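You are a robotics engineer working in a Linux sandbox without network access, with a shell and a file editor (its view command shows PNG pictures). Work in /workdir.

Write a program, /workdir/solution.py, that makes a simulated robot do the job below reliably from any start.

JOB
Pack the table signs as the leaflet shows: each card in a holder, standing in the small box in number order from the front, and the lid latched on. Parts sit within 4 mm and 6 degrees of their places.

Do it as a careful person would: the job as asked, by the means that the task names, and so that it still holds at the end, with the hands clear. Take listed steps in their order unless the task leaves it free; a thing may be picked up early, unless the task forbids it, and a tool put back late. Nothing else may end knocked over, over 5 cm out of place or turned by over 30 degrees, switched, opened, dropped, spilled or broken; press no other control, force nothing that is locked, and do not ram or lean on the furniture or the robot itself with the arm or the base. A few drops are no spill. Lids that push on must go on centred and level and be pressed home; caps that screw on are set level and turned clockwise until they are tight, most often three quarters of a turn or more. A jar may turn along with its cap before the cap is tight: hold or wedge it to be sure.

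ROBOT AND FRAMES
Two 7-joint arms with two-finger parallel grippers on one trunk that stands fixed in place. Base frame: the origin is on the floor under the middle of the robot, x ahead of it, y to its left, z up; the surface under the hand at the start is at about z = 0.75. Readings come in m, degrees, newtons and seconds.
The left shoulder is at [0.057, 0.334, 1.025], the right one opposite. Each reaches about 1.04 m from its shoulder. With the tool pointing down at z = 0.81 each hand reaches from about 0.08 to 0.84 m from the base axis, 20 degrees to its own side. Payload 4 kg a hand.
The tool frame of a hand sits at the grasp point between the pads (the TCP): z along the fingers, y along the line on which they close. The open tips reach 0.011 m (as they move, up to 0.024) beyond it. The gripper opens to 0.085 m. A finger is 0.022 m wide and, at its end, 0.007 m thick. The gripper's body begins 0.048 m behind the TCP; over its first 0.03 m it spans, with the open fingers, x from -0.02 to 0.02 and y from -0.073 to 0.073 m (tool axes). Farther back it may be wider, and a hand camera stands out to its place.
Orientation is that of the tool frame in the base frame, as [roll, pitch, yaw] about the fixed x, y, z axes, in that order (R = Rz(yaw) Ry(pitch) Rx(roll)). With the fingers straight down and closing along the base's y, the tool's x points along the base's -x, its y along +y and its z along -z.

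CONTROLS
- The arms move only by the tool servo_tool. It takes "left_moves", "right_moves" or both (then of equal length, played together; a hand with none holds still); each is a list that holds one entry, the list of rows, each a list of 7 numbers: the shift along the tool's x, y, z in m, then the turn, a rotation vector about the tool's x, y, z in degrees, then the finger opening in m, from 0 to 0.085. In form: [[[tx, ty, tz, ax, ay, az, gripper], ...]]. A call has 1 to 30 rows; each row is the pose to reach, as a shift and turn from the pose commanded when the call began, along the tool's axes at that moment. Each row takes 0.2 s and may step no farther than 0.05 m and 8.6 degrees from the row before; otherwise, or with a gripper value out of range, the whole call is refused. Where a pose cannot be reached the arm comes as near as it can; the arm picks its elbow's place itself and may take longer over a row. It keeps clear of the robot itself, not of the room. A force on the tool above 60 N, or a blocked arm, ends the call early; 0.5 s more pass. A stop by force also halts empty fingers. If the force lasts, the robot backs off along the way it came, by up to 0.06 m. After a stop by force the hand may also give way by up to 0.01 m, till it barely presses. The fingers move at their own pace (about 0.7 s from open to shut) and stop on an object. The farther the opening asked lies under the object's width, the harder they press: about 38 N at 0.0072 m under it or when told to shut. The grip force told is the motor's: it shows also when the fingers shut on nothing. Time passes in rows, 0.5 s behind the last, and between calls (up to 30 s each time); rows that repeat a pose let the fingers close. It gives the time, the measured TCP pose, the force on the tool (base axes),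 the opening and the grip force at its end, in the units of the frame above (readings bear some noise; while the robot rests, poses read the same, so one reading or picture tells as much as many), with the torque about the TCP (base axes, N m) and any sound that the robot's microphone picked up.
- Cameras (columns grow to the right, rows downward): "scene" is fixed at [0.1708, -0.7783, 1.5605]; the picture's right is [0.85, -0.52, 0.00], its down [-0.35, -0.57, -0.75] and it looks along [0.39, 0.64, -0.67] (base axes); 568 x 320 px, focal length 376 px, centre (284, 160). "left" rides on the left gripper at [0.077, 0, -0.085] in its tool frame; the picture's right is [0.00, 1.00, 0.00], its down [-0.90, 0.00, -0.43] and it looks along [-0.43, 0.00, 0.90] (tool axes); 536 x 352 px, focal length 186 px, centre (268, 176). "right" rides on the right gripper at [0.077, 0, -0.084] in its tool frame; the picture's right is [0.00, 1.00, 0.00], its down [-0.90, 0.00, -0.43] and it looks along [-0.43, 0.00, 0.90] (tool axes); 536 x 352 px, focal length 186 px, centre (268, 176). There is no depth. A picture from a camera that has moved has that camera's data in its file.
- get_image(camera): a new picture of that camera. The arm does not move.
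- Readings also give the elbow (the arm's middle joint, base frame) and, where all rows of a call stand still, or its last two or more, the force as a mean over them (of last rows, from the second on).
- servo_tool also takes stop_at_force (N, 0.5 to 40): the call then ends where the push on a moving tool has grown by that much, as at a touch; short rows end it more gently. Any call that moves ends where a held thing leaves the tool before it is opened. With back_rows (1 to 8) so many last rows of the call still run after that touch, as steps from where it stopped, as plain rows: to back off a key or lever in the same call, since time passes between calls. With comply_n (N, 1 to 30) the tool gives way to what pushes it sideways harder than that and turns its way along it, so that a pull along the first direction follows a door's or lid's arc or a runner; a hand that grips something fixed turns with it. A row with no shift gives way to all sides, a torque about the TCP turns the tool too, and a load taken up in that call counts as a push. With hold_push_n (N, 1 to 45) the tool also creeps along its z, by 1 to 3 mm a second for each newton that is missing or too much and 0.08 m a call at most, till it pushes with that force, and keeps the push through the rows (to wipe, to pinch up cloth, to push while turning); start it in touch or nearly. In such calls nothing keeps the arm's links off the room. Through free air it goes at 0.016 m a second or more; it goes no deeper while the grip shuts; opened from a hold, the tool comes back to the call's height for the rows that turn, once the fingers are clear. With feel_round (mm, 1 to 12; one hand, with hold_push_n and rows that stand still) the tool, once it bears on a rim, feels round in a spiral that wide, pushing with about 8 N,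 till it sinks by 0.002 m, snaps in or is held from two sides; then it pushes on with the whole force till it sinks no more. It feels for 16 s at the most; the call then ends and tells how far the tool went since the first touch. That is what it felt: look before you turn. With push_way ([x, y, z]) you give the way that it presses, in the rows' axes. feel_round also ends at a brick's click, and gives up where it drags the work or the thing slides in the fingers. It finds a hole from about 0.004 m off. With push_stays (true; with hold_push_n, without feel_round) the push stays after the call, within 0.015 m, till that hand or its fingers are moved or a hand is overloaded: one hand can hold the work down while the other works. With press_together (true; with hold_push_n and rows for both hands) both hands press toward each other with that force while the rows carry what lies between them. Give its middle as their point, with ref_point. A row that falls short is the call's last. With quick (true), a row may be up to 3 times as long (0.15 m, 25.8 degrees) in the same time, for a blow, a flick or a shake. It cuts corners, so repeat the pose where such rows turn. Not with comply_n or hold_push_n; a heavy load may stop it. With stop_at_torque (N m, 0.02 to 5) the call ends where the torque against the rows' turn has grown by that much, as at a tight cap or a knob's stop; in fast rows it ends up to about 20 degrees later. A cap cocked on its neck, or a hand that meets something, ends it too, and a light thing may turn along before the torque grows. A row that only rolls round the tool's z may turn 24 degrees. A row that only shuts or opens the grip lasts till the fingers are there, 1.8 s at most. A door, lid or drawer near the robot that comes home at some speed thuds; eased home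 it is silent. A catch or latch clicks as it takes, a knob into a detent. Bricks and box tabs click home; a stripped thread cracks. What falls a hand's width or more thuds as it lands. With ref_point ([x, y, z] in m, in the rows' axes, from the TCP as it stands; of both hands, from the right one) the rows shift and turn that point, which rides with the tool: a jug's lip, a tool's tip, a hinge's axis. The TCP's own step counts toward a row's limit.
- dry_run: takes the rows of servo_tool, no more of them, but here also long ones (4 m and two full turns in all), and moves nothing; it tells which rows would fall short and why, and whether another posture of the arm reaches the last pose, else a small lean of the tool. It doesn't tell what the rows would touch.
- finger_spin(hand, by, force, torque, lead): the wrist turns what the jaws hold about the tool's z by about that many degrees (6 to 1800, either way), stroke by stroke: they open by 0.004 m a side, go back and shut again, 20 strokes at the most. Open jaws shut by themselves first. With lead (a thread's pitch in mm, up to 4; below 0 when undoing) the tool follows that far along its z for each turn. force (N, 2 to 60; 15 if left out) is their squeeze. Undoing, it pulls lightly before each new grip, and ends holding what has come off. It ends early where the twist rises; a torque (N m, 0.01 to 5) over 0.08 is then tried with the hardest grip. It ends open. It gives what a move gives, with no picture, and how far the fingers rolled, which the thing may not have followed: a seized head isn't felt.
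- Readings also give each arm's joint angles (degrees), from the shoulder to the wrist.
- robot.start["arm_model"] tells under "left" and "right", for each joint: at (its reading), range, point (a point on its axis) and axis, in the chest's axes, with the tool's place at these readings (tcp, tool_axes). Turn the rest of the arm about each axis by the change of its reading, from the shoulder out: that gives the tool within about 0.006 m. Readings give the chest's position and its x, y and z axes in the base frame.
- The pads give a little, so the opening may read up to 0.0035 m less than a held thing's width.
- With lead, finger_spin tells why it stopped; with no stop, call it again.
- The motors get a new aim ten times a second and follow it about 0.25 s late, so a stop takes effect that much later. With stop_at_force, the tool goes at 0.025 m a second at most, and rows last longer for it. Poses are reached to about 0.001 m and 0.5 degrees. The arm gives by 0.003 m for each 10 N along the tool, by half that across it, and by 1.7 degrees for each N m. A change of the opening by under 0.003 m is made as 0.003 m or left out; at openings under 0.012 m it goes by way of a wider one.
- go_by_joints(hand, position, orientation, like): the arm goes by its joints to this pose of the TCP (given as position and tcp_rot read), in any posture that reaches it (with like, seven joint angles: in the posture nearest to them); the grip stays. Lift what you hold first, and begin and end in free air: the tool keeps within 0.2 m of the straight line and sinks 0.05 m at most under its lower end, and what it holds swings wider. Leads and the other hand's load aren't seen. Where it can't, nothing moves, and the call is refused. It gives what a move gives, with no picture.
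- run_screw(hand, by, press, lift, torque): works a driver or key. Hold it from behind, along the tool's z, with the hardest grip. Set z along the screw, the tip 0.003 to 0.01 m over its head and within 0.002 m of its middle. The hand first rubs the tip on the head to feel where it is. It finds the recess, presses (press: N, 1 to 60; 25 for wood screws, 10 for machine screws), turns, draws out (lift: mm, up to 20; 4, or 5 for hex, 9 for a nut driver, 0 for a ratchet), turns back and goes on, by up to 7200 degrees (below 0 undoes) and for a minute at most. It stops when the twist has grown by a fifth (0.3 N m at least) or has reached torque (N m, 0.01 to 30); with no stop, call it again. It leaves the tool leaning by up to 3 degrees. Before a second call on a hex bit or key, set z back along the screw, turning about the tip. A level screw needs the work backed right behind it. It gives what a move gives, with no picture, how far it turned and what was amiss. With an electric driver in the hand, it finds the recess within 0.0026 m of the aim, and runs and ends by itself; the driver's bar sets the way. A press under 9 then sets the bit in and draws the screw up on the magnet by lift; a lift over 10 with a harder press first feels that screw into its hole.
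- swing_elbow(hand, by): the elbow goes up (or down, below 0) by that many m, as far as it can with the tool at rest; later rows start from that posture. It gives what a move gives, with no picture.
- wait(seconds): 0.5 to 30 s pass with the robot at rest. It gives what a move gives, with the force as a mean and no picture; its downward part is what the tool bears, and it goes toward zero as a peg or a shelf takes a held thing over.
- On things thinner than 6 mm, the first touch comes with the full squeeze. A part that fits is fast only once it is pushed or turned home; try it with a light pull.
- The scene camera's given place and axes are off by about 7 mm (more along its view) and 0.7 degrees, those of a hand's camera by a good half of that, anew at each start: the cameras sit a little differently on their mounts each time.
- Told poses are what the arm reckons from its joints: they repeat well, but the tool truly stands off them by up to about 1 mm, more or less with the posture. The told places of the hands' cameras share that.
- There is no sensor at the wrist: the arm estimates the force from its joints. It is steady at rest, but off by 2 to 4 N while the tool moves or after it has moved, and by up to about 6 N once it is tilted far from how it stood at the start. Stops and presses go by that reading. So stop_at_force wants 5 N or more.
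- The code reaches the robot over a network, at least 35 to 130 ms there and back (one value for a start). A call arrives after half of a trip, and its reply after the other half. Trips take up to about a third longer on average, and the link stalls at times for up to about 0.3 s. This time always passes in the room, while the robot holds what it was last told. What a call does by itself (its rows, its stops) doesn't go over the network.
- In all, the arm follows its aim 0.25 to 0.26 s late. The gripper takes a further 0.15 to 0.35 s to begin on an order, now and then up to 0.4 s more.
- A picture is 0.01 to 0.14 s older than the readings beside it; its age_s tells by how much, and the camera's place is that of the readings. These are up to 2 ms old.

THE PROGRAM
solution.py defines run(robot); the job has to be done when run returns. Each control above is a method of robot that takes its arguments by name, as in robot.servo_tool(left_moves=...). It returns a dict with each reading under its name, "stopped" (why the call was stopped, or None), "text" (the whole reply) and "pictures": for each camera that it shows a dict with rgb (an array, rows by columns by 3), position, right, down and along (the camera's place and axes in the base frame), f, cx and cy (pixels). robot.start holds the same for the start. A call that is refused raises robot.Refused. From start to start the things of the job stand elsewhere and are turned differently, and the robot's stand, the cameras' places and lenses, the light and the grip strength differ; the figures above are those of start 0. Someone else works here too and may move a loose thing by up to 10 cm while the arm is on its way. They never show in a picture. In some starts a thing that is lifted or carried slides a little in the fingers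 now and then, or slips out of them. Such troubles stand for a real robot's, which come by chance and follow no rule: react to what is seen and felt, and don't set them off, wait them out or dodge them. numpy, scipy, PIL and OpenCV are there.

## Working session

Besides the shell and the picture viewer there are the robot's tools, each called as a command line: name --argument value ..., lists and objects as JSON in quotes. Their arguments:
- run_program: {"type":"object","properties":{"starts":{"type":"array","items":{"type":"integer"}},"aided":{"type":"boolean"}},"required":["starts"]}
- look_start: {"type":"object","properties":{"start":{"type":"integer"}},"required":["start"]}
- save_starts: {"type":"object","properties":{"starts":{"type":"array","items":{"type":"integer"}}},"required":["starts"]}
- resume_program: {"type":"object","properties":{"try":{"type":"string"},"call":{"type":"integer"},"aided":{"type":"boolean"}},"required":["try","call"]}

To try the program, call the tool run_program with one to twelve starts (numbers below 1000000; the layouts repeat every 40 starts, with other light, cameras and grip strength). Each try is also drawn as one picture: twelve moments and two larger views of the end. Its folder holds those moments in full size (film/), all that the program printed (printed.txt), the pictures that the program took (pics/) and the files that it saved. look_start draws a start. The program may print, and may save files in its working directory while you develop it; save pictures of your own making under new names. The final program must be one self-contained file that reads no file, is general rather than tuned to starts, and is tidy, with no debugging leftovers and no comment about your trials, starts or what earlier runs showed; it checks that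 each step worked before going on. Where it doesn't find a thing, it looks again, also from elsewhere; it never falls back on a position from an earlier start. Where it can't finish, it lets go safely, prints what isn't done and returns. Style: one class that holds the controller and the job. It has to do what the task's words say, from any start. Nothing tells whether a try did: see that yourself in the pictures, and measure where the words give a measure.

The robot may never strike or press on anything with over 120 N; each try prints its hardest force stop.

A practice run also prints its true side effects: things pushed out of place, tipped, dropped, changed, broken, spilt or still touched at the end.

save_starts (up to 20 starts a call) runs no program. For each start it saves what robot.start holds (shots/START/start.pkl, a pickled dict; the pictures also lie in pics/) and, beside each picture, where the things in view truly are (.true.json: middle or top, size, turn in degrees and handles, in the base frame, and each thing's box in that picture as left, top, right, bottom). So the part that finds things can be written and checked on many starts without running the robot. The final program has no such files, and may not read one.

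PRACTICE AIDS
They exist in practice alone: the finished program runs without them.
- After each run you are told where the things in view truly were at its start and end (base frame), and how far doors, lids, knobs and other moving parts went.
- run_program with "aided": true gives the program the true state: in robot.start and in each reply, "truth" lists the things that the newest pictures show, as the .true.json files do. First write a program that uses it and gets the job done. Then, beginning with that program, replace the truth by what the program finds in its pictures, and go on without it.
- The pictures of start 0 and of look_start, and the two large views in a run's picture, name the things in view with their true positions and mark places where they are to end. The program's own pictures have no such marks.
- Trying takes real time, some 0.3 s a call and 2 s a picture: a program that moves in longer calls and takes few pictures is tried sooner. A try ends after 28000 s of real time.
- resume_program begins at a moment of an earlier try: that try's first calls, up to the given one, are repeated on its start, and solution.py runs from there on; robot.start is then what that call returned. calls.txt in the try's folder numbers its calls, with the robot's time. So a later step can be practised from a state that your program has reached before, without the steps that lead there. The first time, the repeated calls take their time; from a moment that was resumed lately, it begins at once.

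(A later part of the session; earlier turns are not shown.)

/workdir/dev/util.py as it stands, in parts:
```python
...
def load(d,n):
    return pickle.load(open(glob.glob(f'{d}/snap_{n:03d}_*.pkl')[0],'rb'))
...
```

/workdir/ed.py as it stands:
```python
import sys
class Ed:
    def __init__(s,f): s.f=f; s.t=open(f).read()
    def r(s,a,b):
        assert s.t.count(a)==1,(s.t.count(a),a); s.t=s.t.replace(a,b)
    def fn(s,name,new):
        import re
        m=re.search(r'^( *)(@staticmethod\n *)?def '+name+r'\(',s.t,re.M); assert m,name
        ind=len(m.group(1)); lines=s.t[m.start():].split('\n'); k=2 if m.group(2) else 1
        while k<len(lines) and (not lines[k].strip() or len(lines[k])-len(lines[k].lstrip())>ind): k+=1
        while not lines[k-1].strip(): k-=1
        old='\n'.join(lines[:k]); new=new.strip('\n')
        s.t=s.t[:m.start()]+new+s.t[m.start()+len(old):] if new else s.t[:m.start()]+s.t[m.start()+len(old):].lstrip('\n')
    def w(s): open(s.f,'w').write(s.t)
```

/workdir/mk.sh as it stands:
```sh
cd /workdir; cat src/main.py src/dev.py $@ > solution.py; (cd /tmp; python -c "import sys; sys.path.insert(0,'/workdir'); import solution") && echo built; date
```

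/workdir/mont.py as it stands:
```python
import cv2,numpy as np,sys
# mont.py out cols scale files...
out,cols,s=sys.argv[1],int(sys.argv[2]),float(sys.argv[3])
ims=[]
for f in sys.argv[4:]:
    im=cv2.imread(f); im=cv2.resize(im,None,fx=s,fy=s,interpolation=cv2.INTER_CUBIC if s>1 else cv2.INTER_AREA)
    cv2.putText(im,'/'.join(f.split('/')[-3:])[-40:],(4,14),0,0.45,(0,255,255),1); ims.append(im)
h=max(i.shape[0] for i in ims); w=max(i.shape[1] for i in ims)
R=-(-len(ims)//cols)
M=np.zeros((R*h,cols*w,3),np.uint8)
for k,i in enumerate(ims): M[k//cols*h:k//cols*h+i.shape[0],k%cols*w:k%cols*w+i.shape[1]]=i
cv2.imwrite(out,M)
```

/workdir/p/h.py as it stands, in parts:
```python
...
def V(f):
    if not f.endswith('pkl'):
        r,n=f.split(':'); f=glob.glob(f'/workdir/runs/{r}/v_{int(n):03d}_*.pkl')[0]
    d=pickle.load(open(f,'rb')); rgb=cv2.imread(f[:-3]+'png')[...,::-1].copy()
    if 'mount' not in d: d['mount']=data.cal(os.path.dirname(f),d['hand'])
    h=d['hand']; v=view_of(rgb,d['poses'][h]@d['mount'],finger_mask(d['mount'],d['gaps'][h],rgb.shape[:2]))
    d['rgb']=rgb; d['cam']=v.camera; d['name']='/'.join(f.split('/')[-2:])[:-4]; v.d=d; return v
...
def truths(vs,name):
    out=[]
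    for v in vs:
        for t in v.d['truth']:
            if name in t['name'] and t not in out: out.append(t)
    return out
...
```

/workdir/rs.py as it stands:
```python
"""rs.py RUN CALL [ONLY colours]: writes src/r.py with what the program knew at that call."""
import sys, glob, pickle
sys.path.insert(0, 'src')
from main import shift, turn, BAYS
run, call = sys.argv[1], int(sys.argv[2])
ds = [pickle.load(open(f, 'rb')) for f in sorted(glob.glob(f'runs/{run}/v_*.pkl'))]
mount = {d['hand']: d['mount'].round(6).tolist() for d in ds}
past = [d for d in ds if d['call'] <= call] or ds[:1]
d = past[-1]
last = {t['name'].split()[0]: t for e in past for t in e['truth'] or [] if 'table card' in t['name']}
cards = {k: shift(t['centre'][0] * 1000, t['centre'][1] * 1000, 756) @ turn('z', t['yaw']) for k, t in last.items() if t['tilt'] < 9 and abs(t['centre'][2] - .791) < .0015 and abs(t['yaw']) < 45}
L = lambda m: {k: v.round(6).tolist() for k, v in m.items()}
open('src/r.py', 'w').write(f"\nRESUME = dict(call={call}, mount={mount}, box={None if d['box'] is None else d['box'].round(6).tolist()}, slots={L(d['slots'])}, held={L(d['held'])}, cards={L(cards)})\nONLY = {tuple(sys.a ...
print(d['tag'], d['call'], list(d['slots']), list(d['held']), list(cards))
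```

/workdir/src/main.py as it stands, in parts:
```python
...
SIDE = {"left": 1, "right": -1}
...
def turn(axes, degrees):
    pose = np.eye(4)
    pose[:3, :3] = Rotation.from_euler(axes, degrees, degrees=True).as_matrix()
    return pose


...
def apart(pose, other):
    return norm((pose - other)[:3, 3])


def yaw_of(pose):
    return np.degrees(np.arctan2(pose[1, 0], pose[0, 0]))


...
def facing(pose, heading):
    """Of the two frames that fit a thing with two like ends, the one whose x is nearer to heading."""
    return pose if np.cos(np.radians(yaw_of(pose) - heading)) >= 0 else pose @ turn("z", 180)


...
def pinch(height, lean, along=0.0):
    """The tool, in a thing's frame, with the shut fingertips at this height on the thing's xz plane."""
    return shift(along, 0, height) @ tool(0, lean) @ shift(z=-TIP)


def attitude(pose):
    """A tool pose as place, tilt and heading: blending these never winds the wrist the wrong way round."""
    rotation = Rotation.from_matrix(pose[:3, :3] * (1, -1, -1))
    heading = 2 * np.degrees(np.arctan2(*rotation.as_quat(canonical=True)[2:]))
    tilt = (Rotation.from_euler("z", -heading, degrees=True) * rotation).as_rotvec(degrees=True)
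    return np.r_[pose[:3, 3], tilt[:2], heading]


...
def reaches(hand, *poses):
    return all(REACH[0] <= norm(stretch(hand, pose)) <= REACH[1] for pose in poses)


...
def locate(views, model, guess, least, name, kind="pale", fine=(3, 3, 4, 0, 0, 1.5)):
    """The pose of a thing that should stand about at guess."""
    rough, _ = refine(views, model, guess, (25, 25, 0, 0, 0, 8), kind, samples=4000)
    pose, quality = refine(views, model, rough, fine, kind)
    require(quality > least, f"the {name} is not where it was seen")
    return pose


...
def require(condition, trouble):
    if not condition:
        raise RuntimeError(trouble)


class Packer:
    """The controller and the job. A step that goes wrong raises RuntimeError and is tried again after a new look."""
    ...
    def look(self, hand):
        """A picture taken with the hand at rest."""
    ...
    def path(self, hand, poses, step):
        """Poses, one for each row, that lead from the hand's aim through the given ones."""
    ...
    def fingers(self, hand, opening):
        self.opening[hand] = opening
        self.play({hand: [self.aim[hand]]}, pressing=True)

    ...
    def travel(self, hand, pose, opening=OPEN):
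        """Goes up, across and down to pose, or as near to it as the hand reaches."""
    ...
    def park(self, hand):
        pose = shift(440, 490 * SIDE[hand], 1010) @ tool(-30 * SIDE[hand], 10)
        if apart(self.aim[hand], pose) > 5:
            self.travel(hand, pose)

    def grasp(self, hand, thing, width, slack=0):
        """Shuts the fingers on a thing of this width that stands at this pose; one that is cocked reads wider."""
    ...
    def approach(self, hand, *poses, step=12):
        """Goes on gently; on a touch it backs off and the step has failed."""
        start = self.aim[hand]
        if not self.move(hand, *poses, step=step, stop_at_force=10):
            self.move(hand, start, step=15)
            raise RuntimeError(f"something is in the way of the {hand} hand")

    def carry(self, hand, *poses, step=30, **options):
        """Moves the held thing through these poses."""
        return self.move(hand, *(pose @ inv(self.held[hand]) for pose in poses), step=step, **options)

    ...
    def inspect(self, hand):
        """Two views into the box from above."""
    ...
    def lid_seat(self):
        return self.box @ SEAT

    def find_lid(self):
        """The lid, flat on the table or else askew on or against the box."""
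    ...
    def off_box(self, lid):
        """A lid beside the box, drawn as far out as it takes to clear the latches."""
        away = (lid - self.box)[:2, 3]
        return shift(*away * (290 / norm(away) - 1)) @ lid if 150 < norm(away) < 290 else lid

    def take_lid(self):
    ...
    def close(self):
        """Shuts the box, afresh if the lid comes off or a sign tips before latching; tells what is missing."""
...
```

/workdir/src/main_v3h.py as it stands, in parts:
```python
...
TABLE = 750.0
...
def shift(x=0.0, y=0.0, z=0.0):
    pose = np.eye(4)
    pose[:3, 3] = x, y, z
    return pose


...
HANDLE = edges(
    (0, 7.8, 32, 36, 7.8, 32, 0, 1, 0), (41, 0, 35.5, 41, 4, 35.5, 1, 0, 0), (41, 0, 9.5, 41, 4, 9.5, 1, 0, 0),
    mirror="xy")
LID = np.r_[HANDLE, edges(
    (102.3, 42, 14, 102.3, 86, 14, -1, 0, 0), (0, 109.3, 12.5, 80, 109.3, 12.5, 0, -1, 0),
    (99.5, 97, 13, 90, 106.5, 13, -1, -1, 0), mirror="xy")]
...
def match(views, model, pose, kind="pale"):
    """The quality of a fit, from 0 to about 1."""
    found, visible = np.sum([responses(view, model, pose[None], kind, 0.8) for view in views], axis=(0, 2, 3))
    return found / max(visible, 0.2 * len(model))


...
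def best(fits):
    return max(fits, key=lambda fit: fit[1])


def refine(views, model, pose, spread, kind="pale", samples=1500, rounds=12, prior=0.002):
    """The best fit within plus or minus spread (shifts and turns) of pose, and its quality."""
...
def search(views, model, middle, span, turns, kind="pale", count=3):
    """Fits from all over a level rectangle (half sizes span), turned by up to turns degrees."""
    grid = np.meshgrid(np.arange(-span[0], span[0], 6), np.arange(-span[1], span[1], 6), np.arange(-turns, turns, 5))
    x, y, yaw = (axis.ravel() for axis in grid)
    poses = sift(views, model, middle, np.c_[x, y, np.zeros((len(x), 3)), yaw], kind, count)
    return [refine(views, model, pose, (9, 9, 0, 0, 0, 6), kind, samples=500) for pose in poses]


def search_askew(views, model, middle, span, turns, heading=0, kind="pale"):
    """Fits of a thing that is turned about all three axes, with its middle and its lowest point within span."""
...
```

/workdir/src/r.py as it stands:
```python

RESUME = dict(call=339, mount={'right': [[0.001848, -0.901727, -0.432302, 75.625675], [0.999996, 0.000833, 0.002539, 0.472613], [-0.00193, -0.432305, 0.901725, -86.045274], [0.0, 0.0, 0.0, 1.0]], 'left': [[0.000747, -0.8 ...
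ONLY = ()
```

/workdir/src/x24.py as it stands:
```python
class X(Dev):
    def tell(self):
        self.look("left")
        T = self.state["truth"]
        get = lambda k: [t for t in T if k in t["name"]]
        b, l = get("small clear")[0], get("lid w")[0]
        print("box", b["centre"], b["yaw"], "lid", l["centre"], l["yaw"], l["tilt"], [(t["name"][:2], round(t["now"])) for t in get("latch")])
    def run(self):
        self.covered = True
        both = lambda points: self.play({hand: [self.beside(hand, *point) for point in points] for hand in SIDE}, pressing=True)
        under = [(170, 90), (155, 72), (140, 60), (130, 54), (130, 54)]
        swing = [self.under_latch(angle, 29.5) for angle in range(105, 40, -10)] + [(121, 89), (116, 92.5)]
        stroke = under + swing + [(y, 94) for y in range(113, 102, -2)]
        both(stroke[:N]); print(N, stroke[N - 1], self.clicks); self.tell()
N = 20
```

```bash
cd /workdir; for r in 099 100 101 102 103 104; do echo == $r; head -20 runs/${r}_start158/printed.txt | cut -c1-260; done; python rs.py 112_start199 253; sh mk.sh src/r.py src/x24.py
```

```text
== 099
20 (103, 94) 2
box [0.504, -0.16, 0.798] -86.0 lid [0.505, -0.16, 0.851] -86.0 0 [('ri', 0), ('le', 0)]
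t 489.2 calls 292 pictures 1
== 100
0/0<1,0,0;0>
anchor [ -0.3   1.9 -75.5  90.2]
73 [-3.2 -1.3 91.  98.5] [  0.1   0.9 -75.5  90.2] 0/0<0,0,1;1>
77 [-2.7 -0.2 96.1 98.5] [  3.    3.6 -73.7  91.5] 
81 [ 0.9 -0.5 99.  99.7] [  8.6   4.9 -71.3  93.1] 0/0<0,7,0;3>
85 [  0.3  -2.7 104.3  97.7] [  6.4   6.9 -78.8  92.1] 
89 [  1.   -3.  108.1  98.1] [  6.2   6.8 -78.8  92.1] 35/0<0,0,-1;1>
93 [  0.7  -0.9 112.1  98.5] [  6.1   7.1 -78.9  92.1] 
97 [  0.3  -1.1 116.3  98.5] [  5.9   6.8 -79.1  92.1] 50/0<0,0,0;1>
101 [ -0.1  -0.8 120.3  98.2] [  5.8   6.9 -79.2  92.1] 
105 [ -0.5  -1.6 124.7  98.1] [  5.9   6.9 -79.3  92.1] 64/0<0,0,0;0>
left 64/0<0,-1,0;1>
  MISS open_latch left [ 5.4 -0.4 -6.6  0.2  0.3  0.2] [497.2 -75.8 857.3  -0.  -30.  -85. ] [ 12.  43. -30.  94.  -8.  28.  60.] call 319
anchor [ 2.  11.3 73.5 89.4]
73 [  3.   -0.1 -91.1  97.9] [ 1.7 11.3 73.5 89.4] 64/0<0,0,0;1>
77 [  7.4   0.6 -91.3  98.5] [ 1.4 11.2 73.4 89.5] 
81 [ 12.2   1.1 -92.   98.9] [ 1.3 11.  73.4 89.5] 64/1<0,0,1;1>
85 [   0.8   -0.2 -104.6   97.4] [ 1.7 11.1 73.4 89.4] 
89 [   1.4   -0.4 -108.4   97.9] [ 1.5 11.1 73.4 89.4] 64/37<0,0,-1;1>
93 [   1.9   -0.5 -112.4   97.1] [ 1.7 11.3 73.4 89.4] 
== 101
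Traceback (most recent call last):
  File "solution.py", line 1469, in run
    try: d.run()
         ~~~~~^^
  File "solution.py", line 1514, in run
    self.tell()
    ~~~~~~~~~^^
  File "solution.py", line 1488, in tell
    return f"{norm(box[:2]):.0f}/{self.rel:.0f}" + "T" * self.thrown + "L" * (self.tilt > 6)
                                                   ~~~~^~~~~~~~~~~~~
TypeError: can't multiply sequence by non-int of type 'numpy.bool'
== 102
open 4/1 [0, 56] 0 call 302
open 5/1 [0, 53] 2 call 329
open 5/2 [0, 54] 3 call 345
open 21/1 [0, 0] 4 call 361
Traceback (most recent call last):
  File "solution.py", line 1469, in run
    try: d.run()
         ~~~~~^^
  File "solution.py", line 1517, in run
    self.stroke(v); out[v].append(self.tell() + "S" * self.hard + "?" * bool(max(self.ang) > 2))
    ~~~~~~~~~~~^^^
  File "solution.py", line 1509, in stroke
    if not self.both(stroke) or self.clicks >= 2 or max(norm(self.force(hand) - rest[hand]) for hand in SIDE) > 46:
           ~~~~~~~~~^^^^^^^^
  File "solution.py", line 1496, in both
    return self.play({hand: [self.beside(hand, *point) for point in points] for hand in SIDE}, pressing=True, **k)
== 103
right [-5.2 -1.5 22.2] [-75.5  89.8]
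left [-3.2  4.6 17.6] [75.4 89.1]
open 5/2 [72, 39] 0 call 305
right [-1.8 -0.5  4.3] [-86.5  97.1]
left [-3.9 14.8 22.2] [76.5 97.4]
open 14/6 [0, 103] 1 call 326
right [-4.6 -2.4 21.1] [-75.4  89.7]
left [-2.   8.3 22. ] [73.7 89.4]
right [-4.4 -3.5 22.7] [-75.   89.7]
left [-2.6  8.8 23.1] [75.3 89.2]
right [-4.8 -2.6 22.4] [-74.8  89.7]
left [-2.5  6.2 22.1] [74.3 89.6]
right [-5.2 -3.4 22.1] [-74.2  89.8]
left [-1.4  2.8 17. ] [74.1 89.4]
open 4/3 [66, 34] 5 call 393
V0 1/1 21/2? 2/2 2/1 1/4 4/2S?
t 672.8 calls 393 pictures 13
== 104
leaning [] False
  (call 314, picture 2)
  (call 343, picture 11)
Trouble: the right hand did not get a proper grip.
  (call 411, picture 32)
  (call 442, picture 42)
  (call 472, picture 51)
  right_sign False [('red', 14), ('yellow', 12), ('green', 14)] call 485 picture 57
Trouble: something is in the way of the right hand.
  (call 488, picture 57)
  right_sign False [('red', 14), ('yellow', 12), ('green', 14)] call 502 picture 63
  (call 511, picture 65)
  right_sign False [('red', 14), ('yellow', 12), ('green', 14)] call 524 picture 71
  (call 533, picture 73)
  right_sign False [('red', 14), ('yellow', 12), ('green', 13)] call 546 picture 79
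Trouble: something is in the way of the right hand.
  (call 549, picture 79)
  right_sign False [('red', 14), ('yellow', 12), ('green', 13)] call 563 picture 85
  (call 572, picture 87)
  right_sign False [('red', 14), ('yellow', 12), ('green', 13)] call 585 picture 93
see_latch 253 ['blue', 'red', 'yellow', 'green'] [] []
built
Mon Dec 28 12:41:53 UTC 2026
```

resume_program --try "112_start199" --call 253 --aided true

```text
start 199: the program ran to its end; ended at 422 s after 2 calls; force stops 0; side effects: sign box latch right is still touched; sign box latch left is still touched; picture: runs/113_start199/film.png
truly, at the start (base frame, m): small clear box middle [0.552, -0.149, 0.797], turned -76.0 degrees; lid with the black handle middle [0.548, -0.449, 0.769], turned -84.0 degrees; acrylic sign holder middle [0.47, 0.087, 0.781], turned -103.0 degrees; red table card middle [0.616, 0.278, 0.791], turned 1.0 degrees; acrylic sign holder middle [0.541, 0.088, 0.781], turned -90.0 degrees; yellow table card middle [0.617, 0.218, 0.791], turned 1.0 degrees; acrylic sign holder middle [0.619, 0.085, 0.781], turned -103.0 degrees; green table card middle [0.615, 0.308, 0.791], turned 1.0 degrees; acrylic sign holder middle [0.763, -0.017, 0.781], turned -71.0 degrees; blue table card middle [0.616, 0.244, 0.791], turned 1.0 degrees; left latch of the small box middle [0.524, -0.039, 0.81], turned to 158.0 degrees (shut 0.0, open 158.0); right latch of the small box middle [0.58, -0.259, 0.81], turned to 158.0 degrees (shut 0.0, open 158.0); marker pack middle [0.515, 0.385, 0.759], turned -3.0 degrees; card rack middle [0.616, 0.261, 0.76], turned 1.0 degrees
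truly, at the end (base frame, m): small clear box middle [0.553, -0.149, 0.798], turned -76.0 degrees; lid with the black handle middle [0.553, -0.148, 0.851], turned -76.0 degrees; acrylic sign holder middle [0.533, -0.152, 0.785], turned -76.0 degrees; red table card middle [0.493, -0.161, 0.793], turned -76.0 degrees; acrylic sign holder middle [0.612, -0.133, 0.785], turned -76.0 degrees; yellow table card middle [0.533, -0.152, 0.793], turned -76.0 degrees; acrylic sign holder middle [0.493, -0.162, 0.785], turned -76.0 degrees; green table card middle [0.572, -0.142, 0.793], turned -77.0 degrees; acrylic sign holder middle [0.572, -0.142, 0.785], turned -77.0 degrees; blue table card middle [0.612, -0.133, 0.793], turned -76.0 degrees; right latch of the small box middle [0.579, -0.253, 0.84], turned to -0.0 degrees (shut 0.0, open 158.0); left latch of the small box middle [0.527, -0.044, 0.84], turned to -0.0 degrees (shut 0.0, open 158.0); table sign leaflet middle [0.798, -0.347, 0.895], turned -89.0 degrees; card rack middle [0.616, 0.269, 0.76], turned 2.0 degrees; marker pack middle [0.515, 0.385, 0.759], turned -3.0 degrees; red timer middle [0.665, 0.385, 0.759], turned -95.0 degrees
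truly, parts that move: left latch of the small box turns from 0 (shut) to 158 (open) degrees: 158 at the start, -0 to 158 on the way, -0 at the end; right latch of the small box turns from 0 (shut) to 158 (open) degrees: 158 at the start, -0 to 158 on the way, -0 at the end; brown kit box inner wall turns from 90 (shut) to 0 (open) degrees: -0 at the start, -0 to -0 on the way, -0 at the end; brown kit box left front ear turns from 90 (shut) to 0 (open) degrees: -0 at the start, -0 to -0 on the way, -0 at the end; brown kit box wall top turns from 90 (shut) to 0 (open) degrees: -0 at the start, -0 to -0 on the way, -0 at the end; brown kit box front wall turns from 90 (shut) to 0 (open) degrees: -0 at the start, -0 to -0 on the way, -0 at the end; brown kit box left side turns from 90 (shut) to 0 (open) degrees: 0 at the start, 0 to 0 on the way, 0 at the end
20 (103, 94) 2
box [0.553, -0.149, 0.798] -76.0 lid [0.553, -0.148, 0.851] -76.0 0 [('ri', 0), ('le', 0)]
t 422.1 calls 255 pictures 1
```

```bash
cd /workdir/p; cat > mv.py <<'E'
import glob,pickle,numpy as np
np.set_printoptions(precision=0,suppress=True)
n=0
for d in sorted(glob.glob('/workdir/runs/*_start*')):
    k=int(d.split('/')[-1][:3])
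    if k<73: continue
    try: L=open(d+'/log.txt').read().split('\n')
    except: continue
    if not any('SURVEY call 8 ' in l or 'SURVEY call 9 ' in l for l in L[:2]): continue
    n+=1
    last={}; out=[]
    for f in sorted(glob.glob(d+'/v_*.pkl')):
        p=pickle.load(open(f,'rb'))
        for t in p['truth'] or []:
            nm=t['name']
            if not any(s in nm for s in('lid with','small clear','card rack','marker','timer')): continue
            c=np.r_[np.multiply(t['centre'],1000),t['yaw']]
            if nm in last:
                e=c-last[nm][0]; e[3]=(e[3]+180)%360-180
                if np.hypot(*e[:2])>18 and not ('lid' in nm and (c[2]>800 and last[nm][2]!='see_latch' or p['tag']=='put_lid_on')):
                    out.append(f"{nm[:6]} {e} {np.hypot(*e[:2]):.0f} {last[nm][2]}{last[nm][1]}->{p['tag']}{p['call']}")
            last[nm]=(c,p['call'],p['tag'])
    if out: print(d.split('/')[-1],' | '.join(out[:3]))
print(n)
E
python mv.py
```

```text
074_start128 lid wi [-28. -25.   0.   0.] 38 take_lid346->survey353
074_start141 card r [11. 19.  0. 18.] 22 survey187->measure_card202
087_start131 small  [-11. -76.   0.  -2.] 77 see_latch59->latch_raised65
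090_start146 lid wi [-11.  83.   0.   0.] 84 take_lid391->survey400
098_start158 lid wi [ 85.   7.  11. -25.] 85 see_latch290->lid_seated297
108_start170 lid wi [-46. 186. -31.  23.] 192 see_latch284->lid_seated294 | lid wi [  26. -444.  -50.  -16.] 445 take_lid428->find_lid440
108_start171 lid wi [12. 93.  0.  0.] 94 take_lid268->survey276
108_start177 lid wi [-30. -27.   0.   0.] 40 take_lid331->survey338
112_start198 lid wi [  -1. -291.  -81.  -92.] 291 take_lid298->find_lid311
112_start199 lid wi [119.  20.  -3. -17.] 121 see_latch253->lid_seated260
112_start201 lid wi [ -25. -294.  -88.  -81.] 295 take_lid315->find_lid327
90
```

```bash
cd /workdir; sed -n 133,158p runs/112_start199/log.txt | cut -c1-200; ls runs/112_start199/film; cat runs/112_start199/film/*.json 2>/dev/null | head -c 600; python - <<'E'
import pickle,sys,numpy as np
sys.path.insert(0,'src')
from main import *
np.set_printoptions(precision=1,suppress=True)
for k in ('093_take_lid','100_take_lid','094_survey'):
    d=pickle.load(open(f'runs/112_start199/v_{k}.pkl','rb'))
    print(attitude(d['poses']['right']), [ (t['name'],t['centre'],t.get('size'),t['yaw'],t['tilt']) for t in d['truth'] if 'lid w' in t['name'] or 'leaflet' in t['name']])
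E
python mont.py v/a.png 2 1.4 runs/112_start199/v_093*.png runs/112_start199/film/*0[89]*.png runs/112_start199/film/*10*.png
```

```text
 90 survey        EDGE      bright q 1.00 step [-49.8   0.    0.    0.    0.   -0.2]
 93 take_lid      LID       pale   q 0.63 step [ 0.   0.  -0.2  0.  -0.  -0.1] err [ 0.5 -0.2  0.1] yaw 0.2 tilt 20
    call 305 t 583.0 approach [] stopped in row 13 (right hand): the force on the tool changed by as much as was asked
SURVEY call 306 t 585.1 picture 94
 97 survey        EDGE      bright q 0.99 step [-50.2   0.    0.    0.    0.   -0.1]
100 take_lid      LID       pale   q 0.65 step [ 0.  -0.2 -0.6  0.  -0.   0.1] err [ 0.7 -0.1 -0. ] yaw -0.1 tilt 19
    call 323 t 650.8 approach [] stopped in row 12 (right hand): the force on the tool changed by as much as was asked
SURVEY call 324 t 653.0 picture 101
104 survey        EDGE      bright q 1.08 step [-50.8   0.    0.    0.    0.   -0.2]
SURVEY call 337 t 677.9 picture 107
110 survey        EDGE      bright q 1.06 step [-49.6   0.    0.    0.    0.   -0.2]
SURVEY call 350 t 736.2 picture 113
116 survey        EDGE      bright q 1.01 step [-50.4   0.    0.    0.    0.   -0.1]
SURVEY call 363 t 791.1 picture 119
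122 survey        EDGE      bright q 1.13 step [-50.8   0.    0.    0.    0.   -0.2]
SURVEY call 376 t 842.8 picture 125
128 survey        EDGE      bright q 1.09 step [-49.9   0.    0.    0.    0.   -0.1]
131 take_lid      LID       pale   q 0.64 step [ 0.  -0.  -0.3  0.   0.   0. ] err [ 1.2 -0.2  0.1] yaw 0.0 tilt 20
    call 393 t 940.0 approach [] stopped in row 13 (right hand): the force on the tool changed by as much as was asked
SURVEY call 394 t 942.0 picture 132
135 survey        EDGE      bright q 1.03 step [-50.1   0.    0.    0.    0.   -0.1]
138 take_lid      LID       pale   q 0.67 step [ 0.  -0.1 -0.7 -0.   0.  -0.1] err [ 0.7 -0.2  0.1] yaw -0.1 tilt 19
    call 411 t 1007.9 approach [] stopped in row 12 (right hand): the force on the tool changed by as much as was asked
SURVEY call 412 t 1009.9 picture 139
142 survey        EDGE      bright q 1.13 step [-50.5   0.    0.    0.    0.   -0.1]
00_0s.png
01_40s.png
02_62s.png
03_99s.png
04_145s.png
05_207s.png
06_258s.png
07_370s.png
08_576s.png
09_824s.png
10_934s.png
11_1067s.png
[ 605.9 -150.4  971.6   19.3    6.9   83.5] [('lid with the black handle', [0.667, -0.129, 0.854], [0.206, 0.218, 0.038], -96.0, 20)]
[ 608.7 -149.3  973.2   18.8    6.5   83.4] [('lid with the black handle', [0.667, -0.129, 0.854], [0.206, 0.218, 0.038], -96.0, 19)]
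[ 570.9 -329.6 1050.4   -0.   -29.5   20.1] [('lid with the black handle', [0.667, -0.129, 0.854], [0.206, 0.218, 0.038], -96.0, 19)]
```

View /workdir/v/a.png

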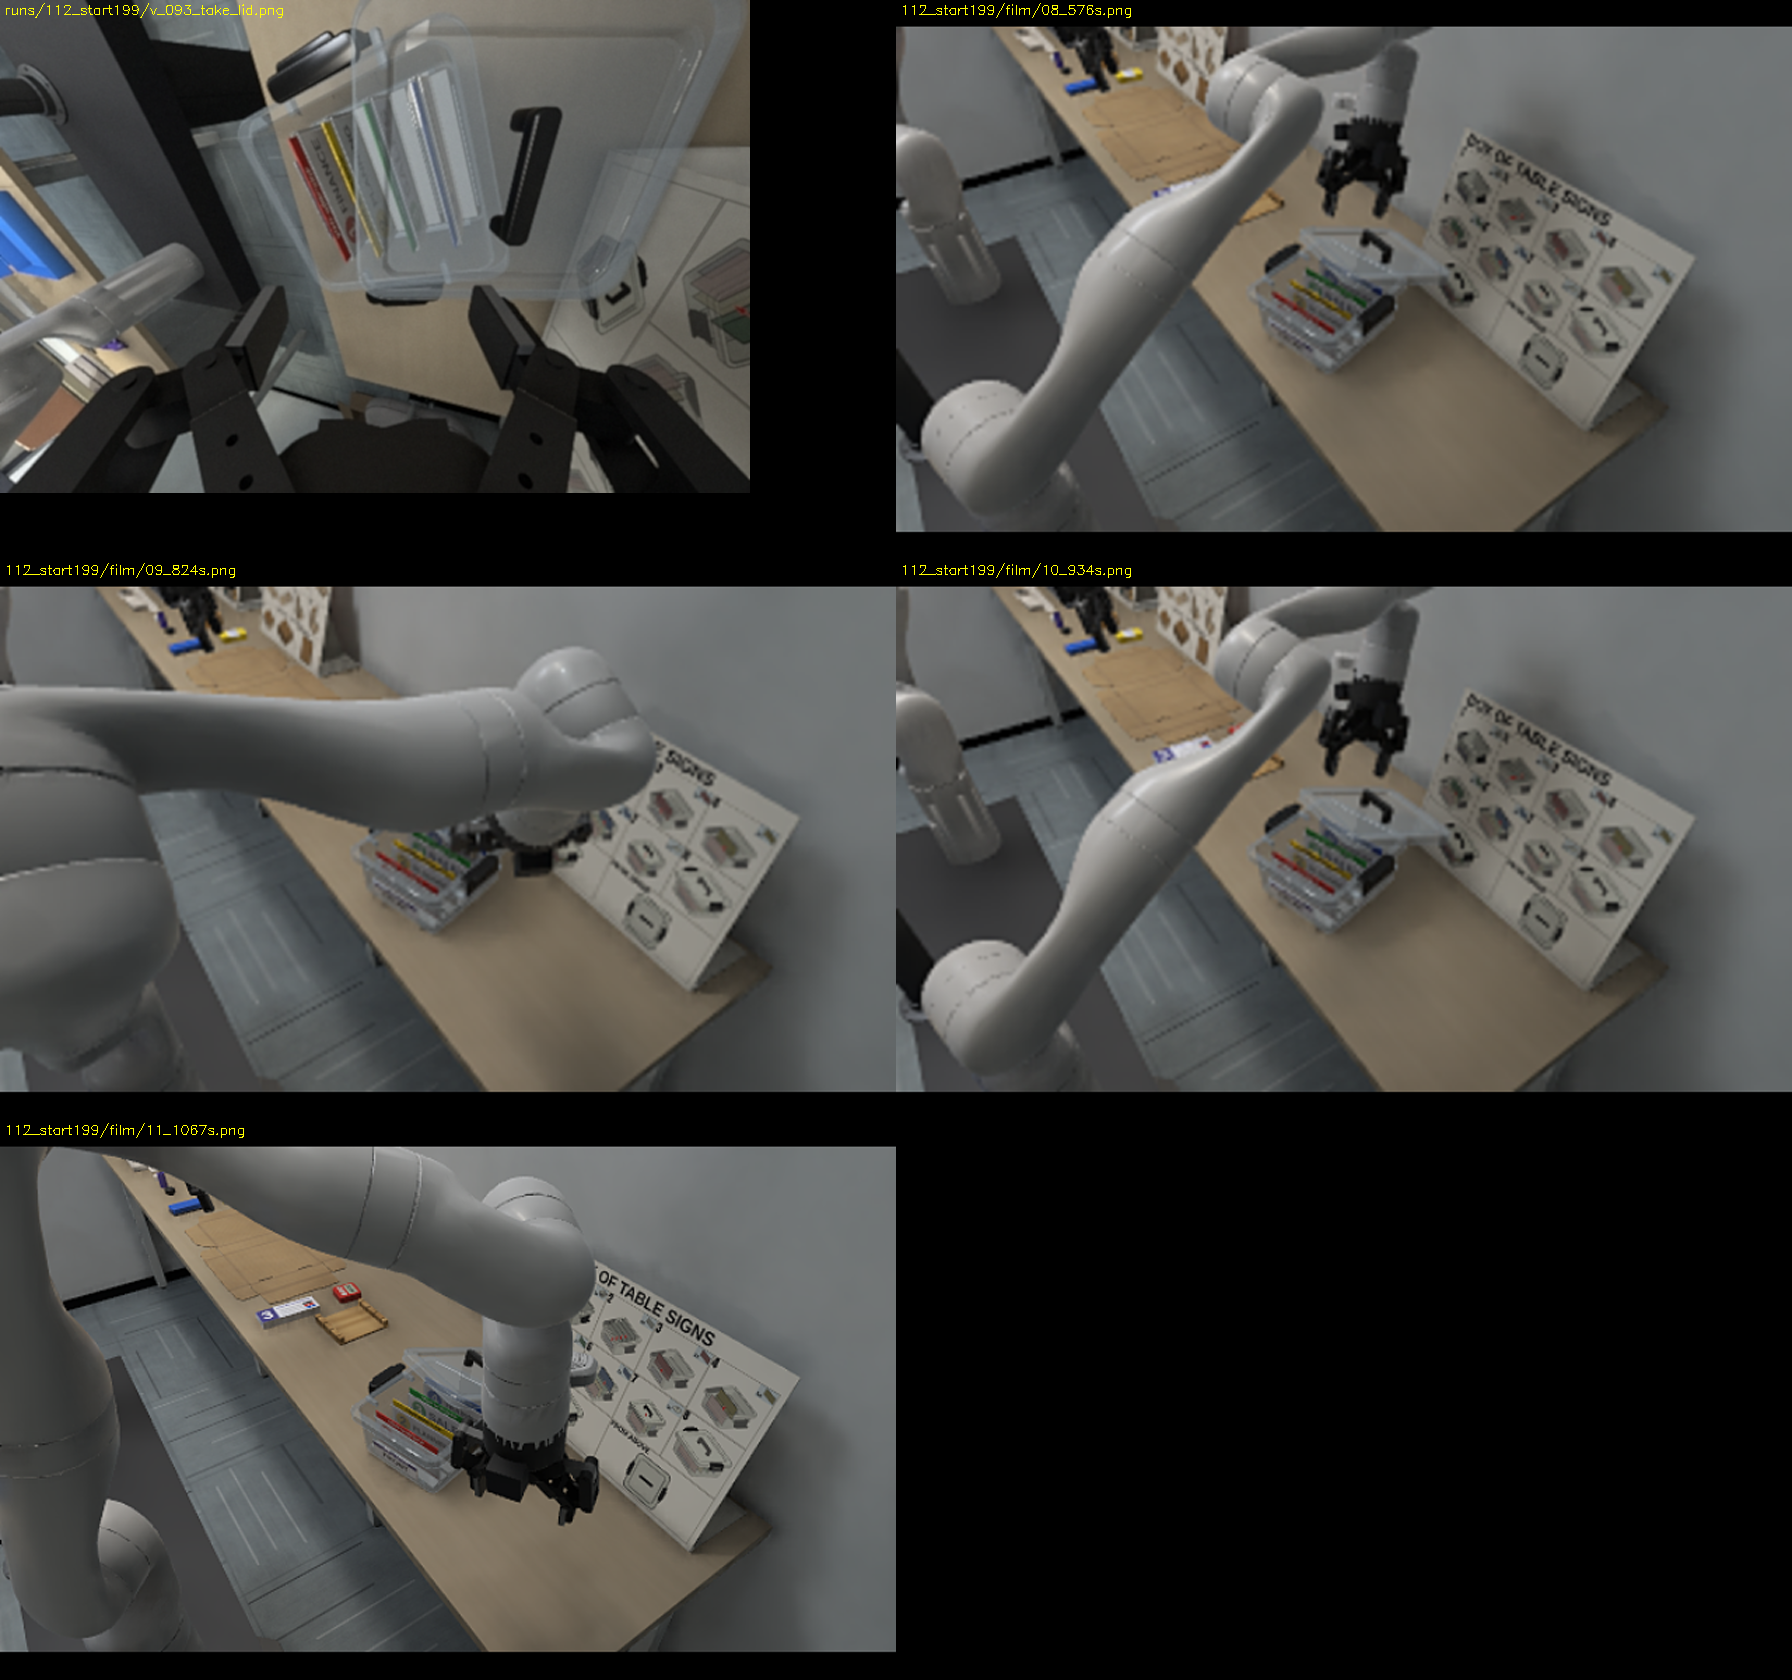

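```bash
cd /workdir/p; cat h.py | head -40; cat > l9.py <<'E'
from h import *
import time
for s in (81,87,94,101,107,113,119):
    views=[V(f'112_start199:{k}') for k in range(s,s+6)]
    box=views[-1].d['box']; out=[]
    for middle,span,turns in (((0,0,70),(110,120,30),(25,25,90)),((140,0,45),(45,100,40),(40,40,90)),((140,0,45),(45,100,40),(35,35,90))):
        t=time.time(); lid,q=best(search_askew(views,LID,box@shift(*middle),span,turns))
        out.append(f"{q:.2f} {(lid@(0,0,19,1))[:3].round()} {time.time()-t:.0f}s")
    print(s,out,flush=True)
E
python l9.py
```

```text
import sys,glob,pickle,os
sys.path.insert(0,'/workdir/src')
import data
from data import plane,grid,tile,as_frame,true,true_box
from main import *
import main
np.set_printoptions(precision=1,suppress=True,linewidth=170)
def files(tag,runs): return sorted(glob.glob(f'/workdir/runs/{runs}*/v_*_{tag}.pkl'))
def V(f):
    if not f.endswith('pkl'):
        r,n=f.split(':'); f=glob.glob(f'/workdir/runs/{r}/v_{int(n):03d}_*.pkl')[0]
    d=pickle.load(open(f,'rb')); rgb=cv2.imread(f[:-3]+'png')[...,::-1].copy()
    if 'mount' not in d: d['mount']=data.cal(os.path.dirname(f),d['hand'])
    h=d['hand']; v=view_of(rgb,d['poses'][h]@d['mount'],finger_mask(d['mount'],d['gaps'][h],rgb.shape[:2]))
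    d['rgb']=rgb; d['cam']=v.camera; d['name']='/'.join(f.split('/')[-2:])[:-4]; v.d=d; return v
def pairs(tag,runs):
    fs=files(tag,runs); out=[]; k=0
    while k<len(fs)-1:
        a,b=fs[k],fs[k+1]
        if os.path.dirname(a)==os.path.dirname(b) and int(os.path.basename(b)[2:5])==int(os.path.basename(a)[2:5])+1: out.append((a,b)); k+=2
        else: k+=1
    return out
def truths(vs,name):
    out=[]
    for v in vs:
        for t in v.d['truth']:
            if name in t['name'] and t not in out: out.append(t)
    return out
def draw(view,model,pose,im=None,s=2,kind='pale'):
    if im is None: im=cv2.resize(view.d['rgb'][...,::-1],None,fx=s,fy=s,interpolation=cv2.INTER_CUBIC)
    r,w=responses(view,model,pose[None],kind,0.8)
    q=((model[:,0]@pose.T)[:,:3]-view.camera[:3,3])@view.camera[:3,:3]; uv=CENTRE+FOCAL*q[:,:2]/q[:,2:]
    for (u,v),a,b in zip(uv,r[0],w[0]):
        if b>0.3: cv2.circle(im,(int(((u+.5)*s-.5)*8),int(((v+.5)*s-.5)*8)),8,(0,255,0) if a>0.4 else (0,255,255) if a>0 else (0,0,255),-1,shift=3)
    return im
81 ['0.45 [ 667. -129.  855.] 9s', '0.45 [ 667. -129.  855.] 8s', '0.45 [ 667. -129.  855.] 8s']
87 ['0.47 [ 668. -129.  854.] 9s', '0.36 [ 668. -128.  858.] 8s', '0.47 [ 668. -129.  854.] 8s']
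94 ['0.47 [ 667. -128.  854.] 9s', '0.44 [ 668. -128.  853.] 8s', '0.41 [ 667. -127.  855.] 8s']
101 ['0.42 [ 666. -129.  857.] 8s', '0.46 [ 668. -129.  854.] 7s', '0.46 [ 668. -129.  854.] 8s']
107 ['0.46 [ 667. -129.  855.] 8s', '0.33 [ 668. -130.  859.] 8s', '0.36 [ 669. -129.  857.] 8s']
113 ['0.45 [ 667. -129.  855.] 8s', '0.45 [ 667. -129.  855.] 8s', '0.39 [ 667. -129.  855.] 7s']
119 ['0.37 [ 668. -129.  855.] 7s', '0.46 [ 667. -129.  855.] 7s', '0.36 [ 669. -129.  855.] 8s']
```

```bash
cd /workdir/p; cat > l9.py <<'E'
from h import *
import time
for s in (81,87,94,101,107,113,119):
    views=[V(f'112_start199:{k}') for k in range(s,s+6)]
    box=views[-1].d['box']; out=[]
    fits=search(views[:4], LID, shift(600, -380, TABLE), (250, 300), 90)
    for middle,span,turns in [((0,0,70),(120,120,30),(25,25,90))]+[((x, y), (90, 90, 3), (45, 45, 90)) for x, y in ((0, -170), (170, 0), (0, 170))]:
        fits+=search_askew(views,LID,box@shift(*middle),span,turns)
    fits.sort(key=lambda f:-f[1])
    for lid,q in fits[:5]:
        l2,q2=refine(views,LID,lid,(5,5,5,4,4,3),samples=3000,rounds=20)
        out.append(f"{q:.2f}>{q2:.2f} h{match(views,HANDLE,l2):.2f} {(l2@(0,0,19,1))[:3].round()}")
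    print(s,(box[:3,3]).round(),*out,sep=' | ',flush=True)
E
python l9.py
```

```text
81 | [ 551. -147.  750.] | 0.45>0.45 h0.44 [ 667. -129.  855.] | 0.33>0.33 h0.52 [ 676. -127.  849.] | 0.32>0.32 h0.54 [ 575. -243.  836.] | 0.31>0.31 h0.21 [ 505. -223.  771.] | 0.30>0.31 h0.21 [ 505. -223.  771.]
87 | [ 551. -148.  750.] | 0.36>0.47 h0.49 [ 668. -129.  854.] | 0.36>0.36 h0.58 [ 668. -128.  858.] | 0.36>0.36 h0.58 [ 668. -128.  858.] | 0.30>0.30 h0.50 [ 576. -244.  825.] | 0.30>0.30 h0.49 [527. -53. 836.]
94 | [ 551. -147.  750.] | 0.47>0.47 h0.53 [ 667. -128.  854.] | 0.46>0.47 h0.54 [ 667. -128.  854.] | 0.36>0.36 h0.13 [ 488. -271.  846.] | 0.32>0.36 h0.26 [ 847. -394.  766.] | 0.30>0.30 h0.47 [ 575. -242.  829.]
101 | [ 550. -147.  750.] | 0.46>0.46 h0.48 [ 668. -129.  854.] | 0.36>0.36 h0.60 [ 670. -129.  857.] | 0.31>0.31 h0.44 [ 680. -126.  849.] | 0.29>0.29 h0.19 [ 504. -220.  772.] | 0.28>0.30 h0.52 [ 576. -244.  837.]
107 | [ 551. -148.  750.] | 0.47>0.47 h0.51 [ 668. -129.  854.] | 0.32>0.32 h0.55 [ 577. -247.  825.] | 0.31>0.32 h0.18 [ 841. -440.  770.] | 0.30>0.30 h0.58 [ 578. -250.  828.] | 0.29>0.29 h0.40 [ 674. -128.  855.]
113 | [ 551. -148.  750.] | 0.45>0.45 h0.52 [ 667. -129.  855.] | 0.29>0.29 h0.42 [ 677. -125.  845.] | 0.29>0.29 h0.42 [ 677. -125.  845.] | 0.27>0.27 h0.14 [ 545. -148.  843.] | 0.26>0.27 h0.15 [ 511. -220.  798.]
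119 | [ 550. -147.  750.] | 0.46>0.46 h0.47 [ 667. -129.  855.] | 0.33>0.36 h0.60 [ 669. -128.  858.] | 0.29>0.29 h0.41 [ 673. -124.  857.] | 0.29>0.29 h0.41 [ 684. -119.  843.] | 0.29>0.29 h0.43 [ 678. -111.  850.]
```

```bash
cd /workdir; cat > /tmp/e1.py <<'E'
import sys; sys.path.insert(0,'/workdir')
from ed import Ed
e=Ed('/workdir/src/main.py')
e.r('''        places = [((0, 0, 70), (110, 120, 30), (25, 25, 90))]''','''        places = [((15, 0, 70), (115, 120, 30), (25, 25, 90))]''')
e.r('''        lid, quality = best(fits)
        require(quality > 0.4, "the lid is not to be seen")
        return lid
''','''        lid, quality = best((lid, min(quality, match(self.overview, HANDLE, lid))) for lid, quality in fits)
        require(quality > 0.34, "the lid is not to be seen")
        return lid
''')
e.fn('off_box','''    def off_box(self, lid):
        """A lid beside the box, drawn as far out as it takes to clear the latches."""
        y = (inv(self.box) @ lid)[1, 3]
        return shift(*self.box[:2, 1] * (290 * np.sign(y) - y)) @ lid if 130 < abs(y) < 290 else lid

    def plan_lid(self, lid):
        """The grip on the handle, and the turn that the lid has to make in it where the tool can't stand square."""
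        for roll, lean in product(sorted(range(-40, 41, 10), key=abs), range(0, 33, 8)):
            grip, rolled = pinch(11 + lean / 6 + abs(roll) / 3, lean), shift(z=31) @ turn("x", roll) @ shift(z=-31)
            if reaches("right", *(pose @ shift(z=z) @ grip for pose in (lid @ rolled, self.lid_seat()) for z in (0, 45))):
                return grip, rolled
        raise RuntimeError("the lid is out of reach")
''')
e.fn('take_lid','''    def take_lid(self):
        guess = facing(self.find_lid(), 30)
        grip, rolled = self.plan_lid(guess)
        self.travel("right", guess @ rolled @ shift(z=110) @ grip)
        tilt = 4 * (guess[2, 2] < 0.9999)
        lid = locate([self.look("right")], LID, guess, 0.45, "lid", fine=(3, 3, 4, tilt, tilt, 1.5))
        require(apart(lid, guess) < 15, "the lid has been moved")
        self.lid = self.off_box(lid if self.lid is None else self.lid)
        lid = lid @ rolled
        self.fingers("right", 40)
        self.approach("right", lid @ shift(z=45) @ grip, lid @ grip, step=15)
        self.grasp("right", lid, 15.6, slack=4 * abs(rolled[1, 2]))
        self.origin["right"] = self.lid
        aside = lid if self.covered else self.off_box(shift(-30, -25) @ lid)
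        self.covered = False
        self.carry("right", shift(z=12) @ lid, shift(z=25) @ aside, shift(z=135) @ aside, step=20)
        self.carry("right", shift(*aside[:2, 3], TABLE + 135) @ turn("z", yaw_of(self.lid_seat())))
''')
e.w()
E
python /tmp/e1.py; awk 'length>120' src/main.py; grep -n "self.lid\b" src/main.py
```

```text
            if reaches("right", *(pose @ shift(z=z) @ grip for pose in (lid @ rolled, self.lid_seat()) for z in (0, 45))):
435:        self.lid = None  # where the lid lay on the table
1222:        self.lid = self.off_box(lid if self.lid is None else self.lid)
1227:        self.origin["right"] = self.lid
1276:        return self.lid is None or self.find_lid()[2, 3] < TABLE + 4
1284:        if self.lid is not None:
```

```bash
cd /workdir; cat > /tmp/e1.py <<'E'
import sys; sys.path.insert(0,'/workdir')
from ed import Ed
e=Ed('/workdir/src/main.py')
e.r('''            if reaches("right", *(pose @ shift(z=z) @ grip for pose in (lid @ rolled, self.lid_seat()) for z in (0, 45))):
''','''            ways = (end @ shift(z=z) @ grip for end, z in product((lid @ rolled, self.lid_seat()), (0, 45)))
            if reaches("right", *ways):
''')
e.r('''        self.lid = self.off_box(lid if self.lid is None else self.lid)
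        lid = lid @ rolled
''','''        place = self.off_box(lid if self.lid is None else self.lid)
        grip, rolled = self.plan_lid(lid)
        lid = lid @ rolled
''')
e.r('''        self.origin["right"] = self.lid
''','''        self.origin["right"] = self.lid = place
''')
e.w()
E
python /tmp/e1.py; awk 'length>120' src/main.py; cd p; cat > l10.py <<'E'
from h import *
from types import SimpleNamespace as N
import re
rows=[]
for d in sorted(glob.glob('/workdir/runs/*_start*')):
    k=int(d.split('/')[-1][:3])
    if k<73: continue
    try: L=open(d+'/log.txt').read().split('\n')
    except: continue
    if not any('SURVEY call 8 ' in l or 'SURVEY call 9 ' in l for l in L[:2]): continue
    fs=sorted(glob.glob(d+'/v_*_survey.pkl'))
    for i in range(0,len(fs)-3,4):
        views=[V(f) for f in fs[i:i+4]]
        ts=truths(views,'lid with')
        if not ts or ts[-1]['centre'][2]>0.772: continue
        t=ts[-1]; g=shift(t['centre'][0]*1000,t['centre'][1]*1000,750)@turn('z',t['yaw'])
        lid,q=best(refine(views,LID,g@turn('z',a),(6,6,0,0,0,3),samples=300) for a in (0,90))
        b=truths(views,'small clear')[-1]
        p=Packer.__new__(Packer); p.box=facing(shift(b['centre'][0]*1000,b['centre'][1]*1000,750)@turn('z',b['yaw']+90),0)
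        grip,rolled=p.plan_lid(facing(lid,30))
        rows.append((round(q,2),round(match(views,HANDLE,lid),2),d.split('/')[-1],i//4,round(np.degrees(np.arcsin(rolled[2,1]))),round(attitude(grip)[4])))
print(len(rows)); print(sorted(rows)[:6]); print(sorted(rows,key=lambda r:r[1])[:8])
from collections import Counter
print(Counter(r[4:] for r in rows))
E
python l10.py
```

```text
231
[(np.float32(0.62), np.float32(0.58), '074_start141', 2, 0, 0), (np.float32(0.64), np.float32(0.58), '087_start131', 4, 0, 0), (np.float32(0.64), np.float32(0.63), '074_start141', 4, 0, 0), (np.float32(0.64), np.float32(0.71), '112_start194', 1, 0, 0), (np.float32(0.65), np.float32(0.56), '073_start129', 2, 0, 0), (np.float32(0.65), np.float32(0.64), '087_start131', 3, 0, 0)]
[(np.float32(0.7), np.float32(0.41), '090_start142', 2, 0, 0), (np.float32(0.69), np.float32(0.44), '090_start142', 8, 0, 0), (np.float32(0.65), np.float32(0.56), '073_start129', 2, 0, 0), (np.float32(0.72), np.float32(0.57), '073_start129', 1, 0, 0), (np.float32(0.71), np.float32(0.57), '108_start177', 4, 0, 0), (np.float32(0.62), np.float32(0.58), '074_start141', 2, 0, 0), (np.float32(0.64), np.float32(0.58), '087_start131', 4, 0, 0), (np.float32(0.76), np.float32(0.58), '090_start145', 2, 0, 0)]
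Counter({(0, 0): 223, (0, -8): 8})
```

```bash
cd /workdir; cat > /tmp/e1.py <<'E'
import sys; sys.path.insert(0,'/workdir')
from ed import Ed
e=Ed('/workdir/src/main.py')
e.fn('find_lid','''    def find_lid(self):
        """The lid, flat on the table or else askew on or against the box."""
        views = self.overview
        fits = search(views, LID, shift(600, -380, TABLE), (250, 300), 90)
        places = [((15, 0, 70), (115, 120, 30), (25, 25, 90))]
        places += [((x, y), (90, 90, 3), (45, 45, 90)) for x, y in ((0, -170), (170, 0), (0, 170))]
        for middle, span, turns in takewhile(lambda _: best(fits)[1] < 0.6, places):
            views = self.overview + self.inspect("right")
            fits += search_askew(views, LID, self.box @ shift(*middle), span, turns)
        lid, quality = best((lid, min(quality, match(views, HANDLE, lid))) for lid, quality in fits)
        require(quality > 0.34, "the lid is not to be seen")
        return lid
''')
e.w()
E
python /tmp/e1.py; cat > src/x29.py <<'E'
class X(Dev):
    def run(self):
        self.latches = {"left": 65, "right": 65}; self.lid = LIDPLACE
        print(self.close())
        for hand in SIDE: self.park(hand)
LIDPLACE = shift(548, -449, TABLE) @ turn("z", 6)
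E
python rs.py 112_start199 262; sh mk.sh src/r.py src/x29.py
```

```text
lid_seated 262 ['blue', 'red', 'yellow', 'green'] [] []
built
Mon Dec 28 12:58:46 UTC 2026
```

resume_program --try "112_start199" --call 262 --aided true

```text
start 199: the program ran to its end; ended at 734 s after 129 calls; force stops 0; side effects: none; picture: runs/114_start199/film.png
truly, at the start (base frame, m): small clear box middle [0.552, -0.149, 0.797], turned -76.0 degrees; lid with the black handle middle [0.548, -0.449, 0.769], turned -84.0 degrees; acrylic sign holder middle [0.47, 0.087, 0.781], turned -103.0 degrees; red table card middle [0.616, 0.278, 0.791], turned 1.0 degrees; acrylic sign holder middle [0.541, 0.088, 0.781], turned -90.0 degrees; yellow table card middle [0.617, 0.218, 0.791], turned 1.0 degrees; acrylic sign holder middle [0.619, 0.085, 0.781], turned -103.0 degrees; green table card middle [0.615, 0.308, 0.791], turned 1.0 degrees; acrylic sign holder middle [0.763, -0.017, 0.781], turned -71.0 degrees; blue table card middle [0.616, 0.244, 0.791], turned 1.0 degrees; left latch of the small box middle [0.524, -0.039, 0.81], turned to 158.0 degrees (shut 0.0, open 158.0); right latch of the small box middle [0.58, -0.259, 0.81], turned to 158.0 degrees (shut 0.0, open 158.0); marker pack middle [0.515, 0.385, 0.759], turned -3.0 degrees; card rack middle [0.616, 0.261, 0.76], turned 1.0 degrees
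truly, at the end (base frame, m): small clear box middle [0.552, -0.147, 0.797], turned -76.0 degrees; lid with the black handle middle [0.552, -0.146, 0.85], turned -76.0 degrees; acrylic sign holder middle [0.532, -0.151, 0.785], turned -76.0 degrees; red table card middle [0.493, -0.16, 0.793], turned -76.0 degrees; acrylic sign holder middle [0.611, -0.132, 0.785], turned -76.0 degrees; yellow table card middle [0.532, -0.15, 0.793], turned -76.0 degrees; acrylic sign holder middle [0.493, -0.16, 0.785], turned -76.0 degrees; green table card middle [0.571, -0.14, 0.793], turned -76.0 degrees; acrylic sign holder middle [0.571, -0.141, 0.785], turned -76.0 degrees; blue table card middle [0.611, -0.131, 0.793], turned -76.0 degrees; brown kit box left front ear middle [0.467, 0.541, 0.751], turned to -0.0 degrees (shut 90.0, open 0.0); marker pack middle [0.515, 0.385, 0.759], turned -3.0 degrees; brown kit box inner wall middle [0.59, 0.481, 0.751], turned to -0.0 degrees (shut 90.0, open 0.0); brown kit box left side middle [0.467, 0.663, 0.751], turned to 0.0 degrees (shut 90.0, open 0.0); right latch of the small box middle [0.578, -0.251, 0.84], turned to 0.0 degrees (shut 0.0, open 158.0); card rack middle [0.616, 0.269, 0.76], turned 2.0 degrees
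truly, parts that move: left latch of the small box turns from 0 (shut) to 158 (open) degrees: 158 at the start, -0 to 158 on the way, 0 at the end; right latch of the small box turns from 0 (shut) to 158 (open) degrees: 158 at the start, -0 to 158 on the way, 0 at the end; brown kit box left front ear turns from 90 (shut) to 0 (open) degrees: -0 at the start, -0 to -0 on the way, -0 at the end; brown kit box inner wall turns from 90 (shut) to 0 (open) degrees: -0 at the start, -0 to -0 on the way, -0 at the end; brown kit box front wall turns from 90 (shut) to 0 (open) degrees: -0 at the start, -0 to -0 on the way, -0 at the end; brown kit box left side turns from 90 (shut) to 0 (open) degrees: 0 at the start, 0 to 0 on the way, 0 at the end; brown kit box wall top turns from 90 (shut) to 0 (open) degrees: -0 at the start, -0 to -0 on the way, -0 at the end
  (call 262, picture 0)
Trouble: the lid is not to be seen.
  (call 291, picture 9)
None
t 734.3 calls 391 pictures 39
```

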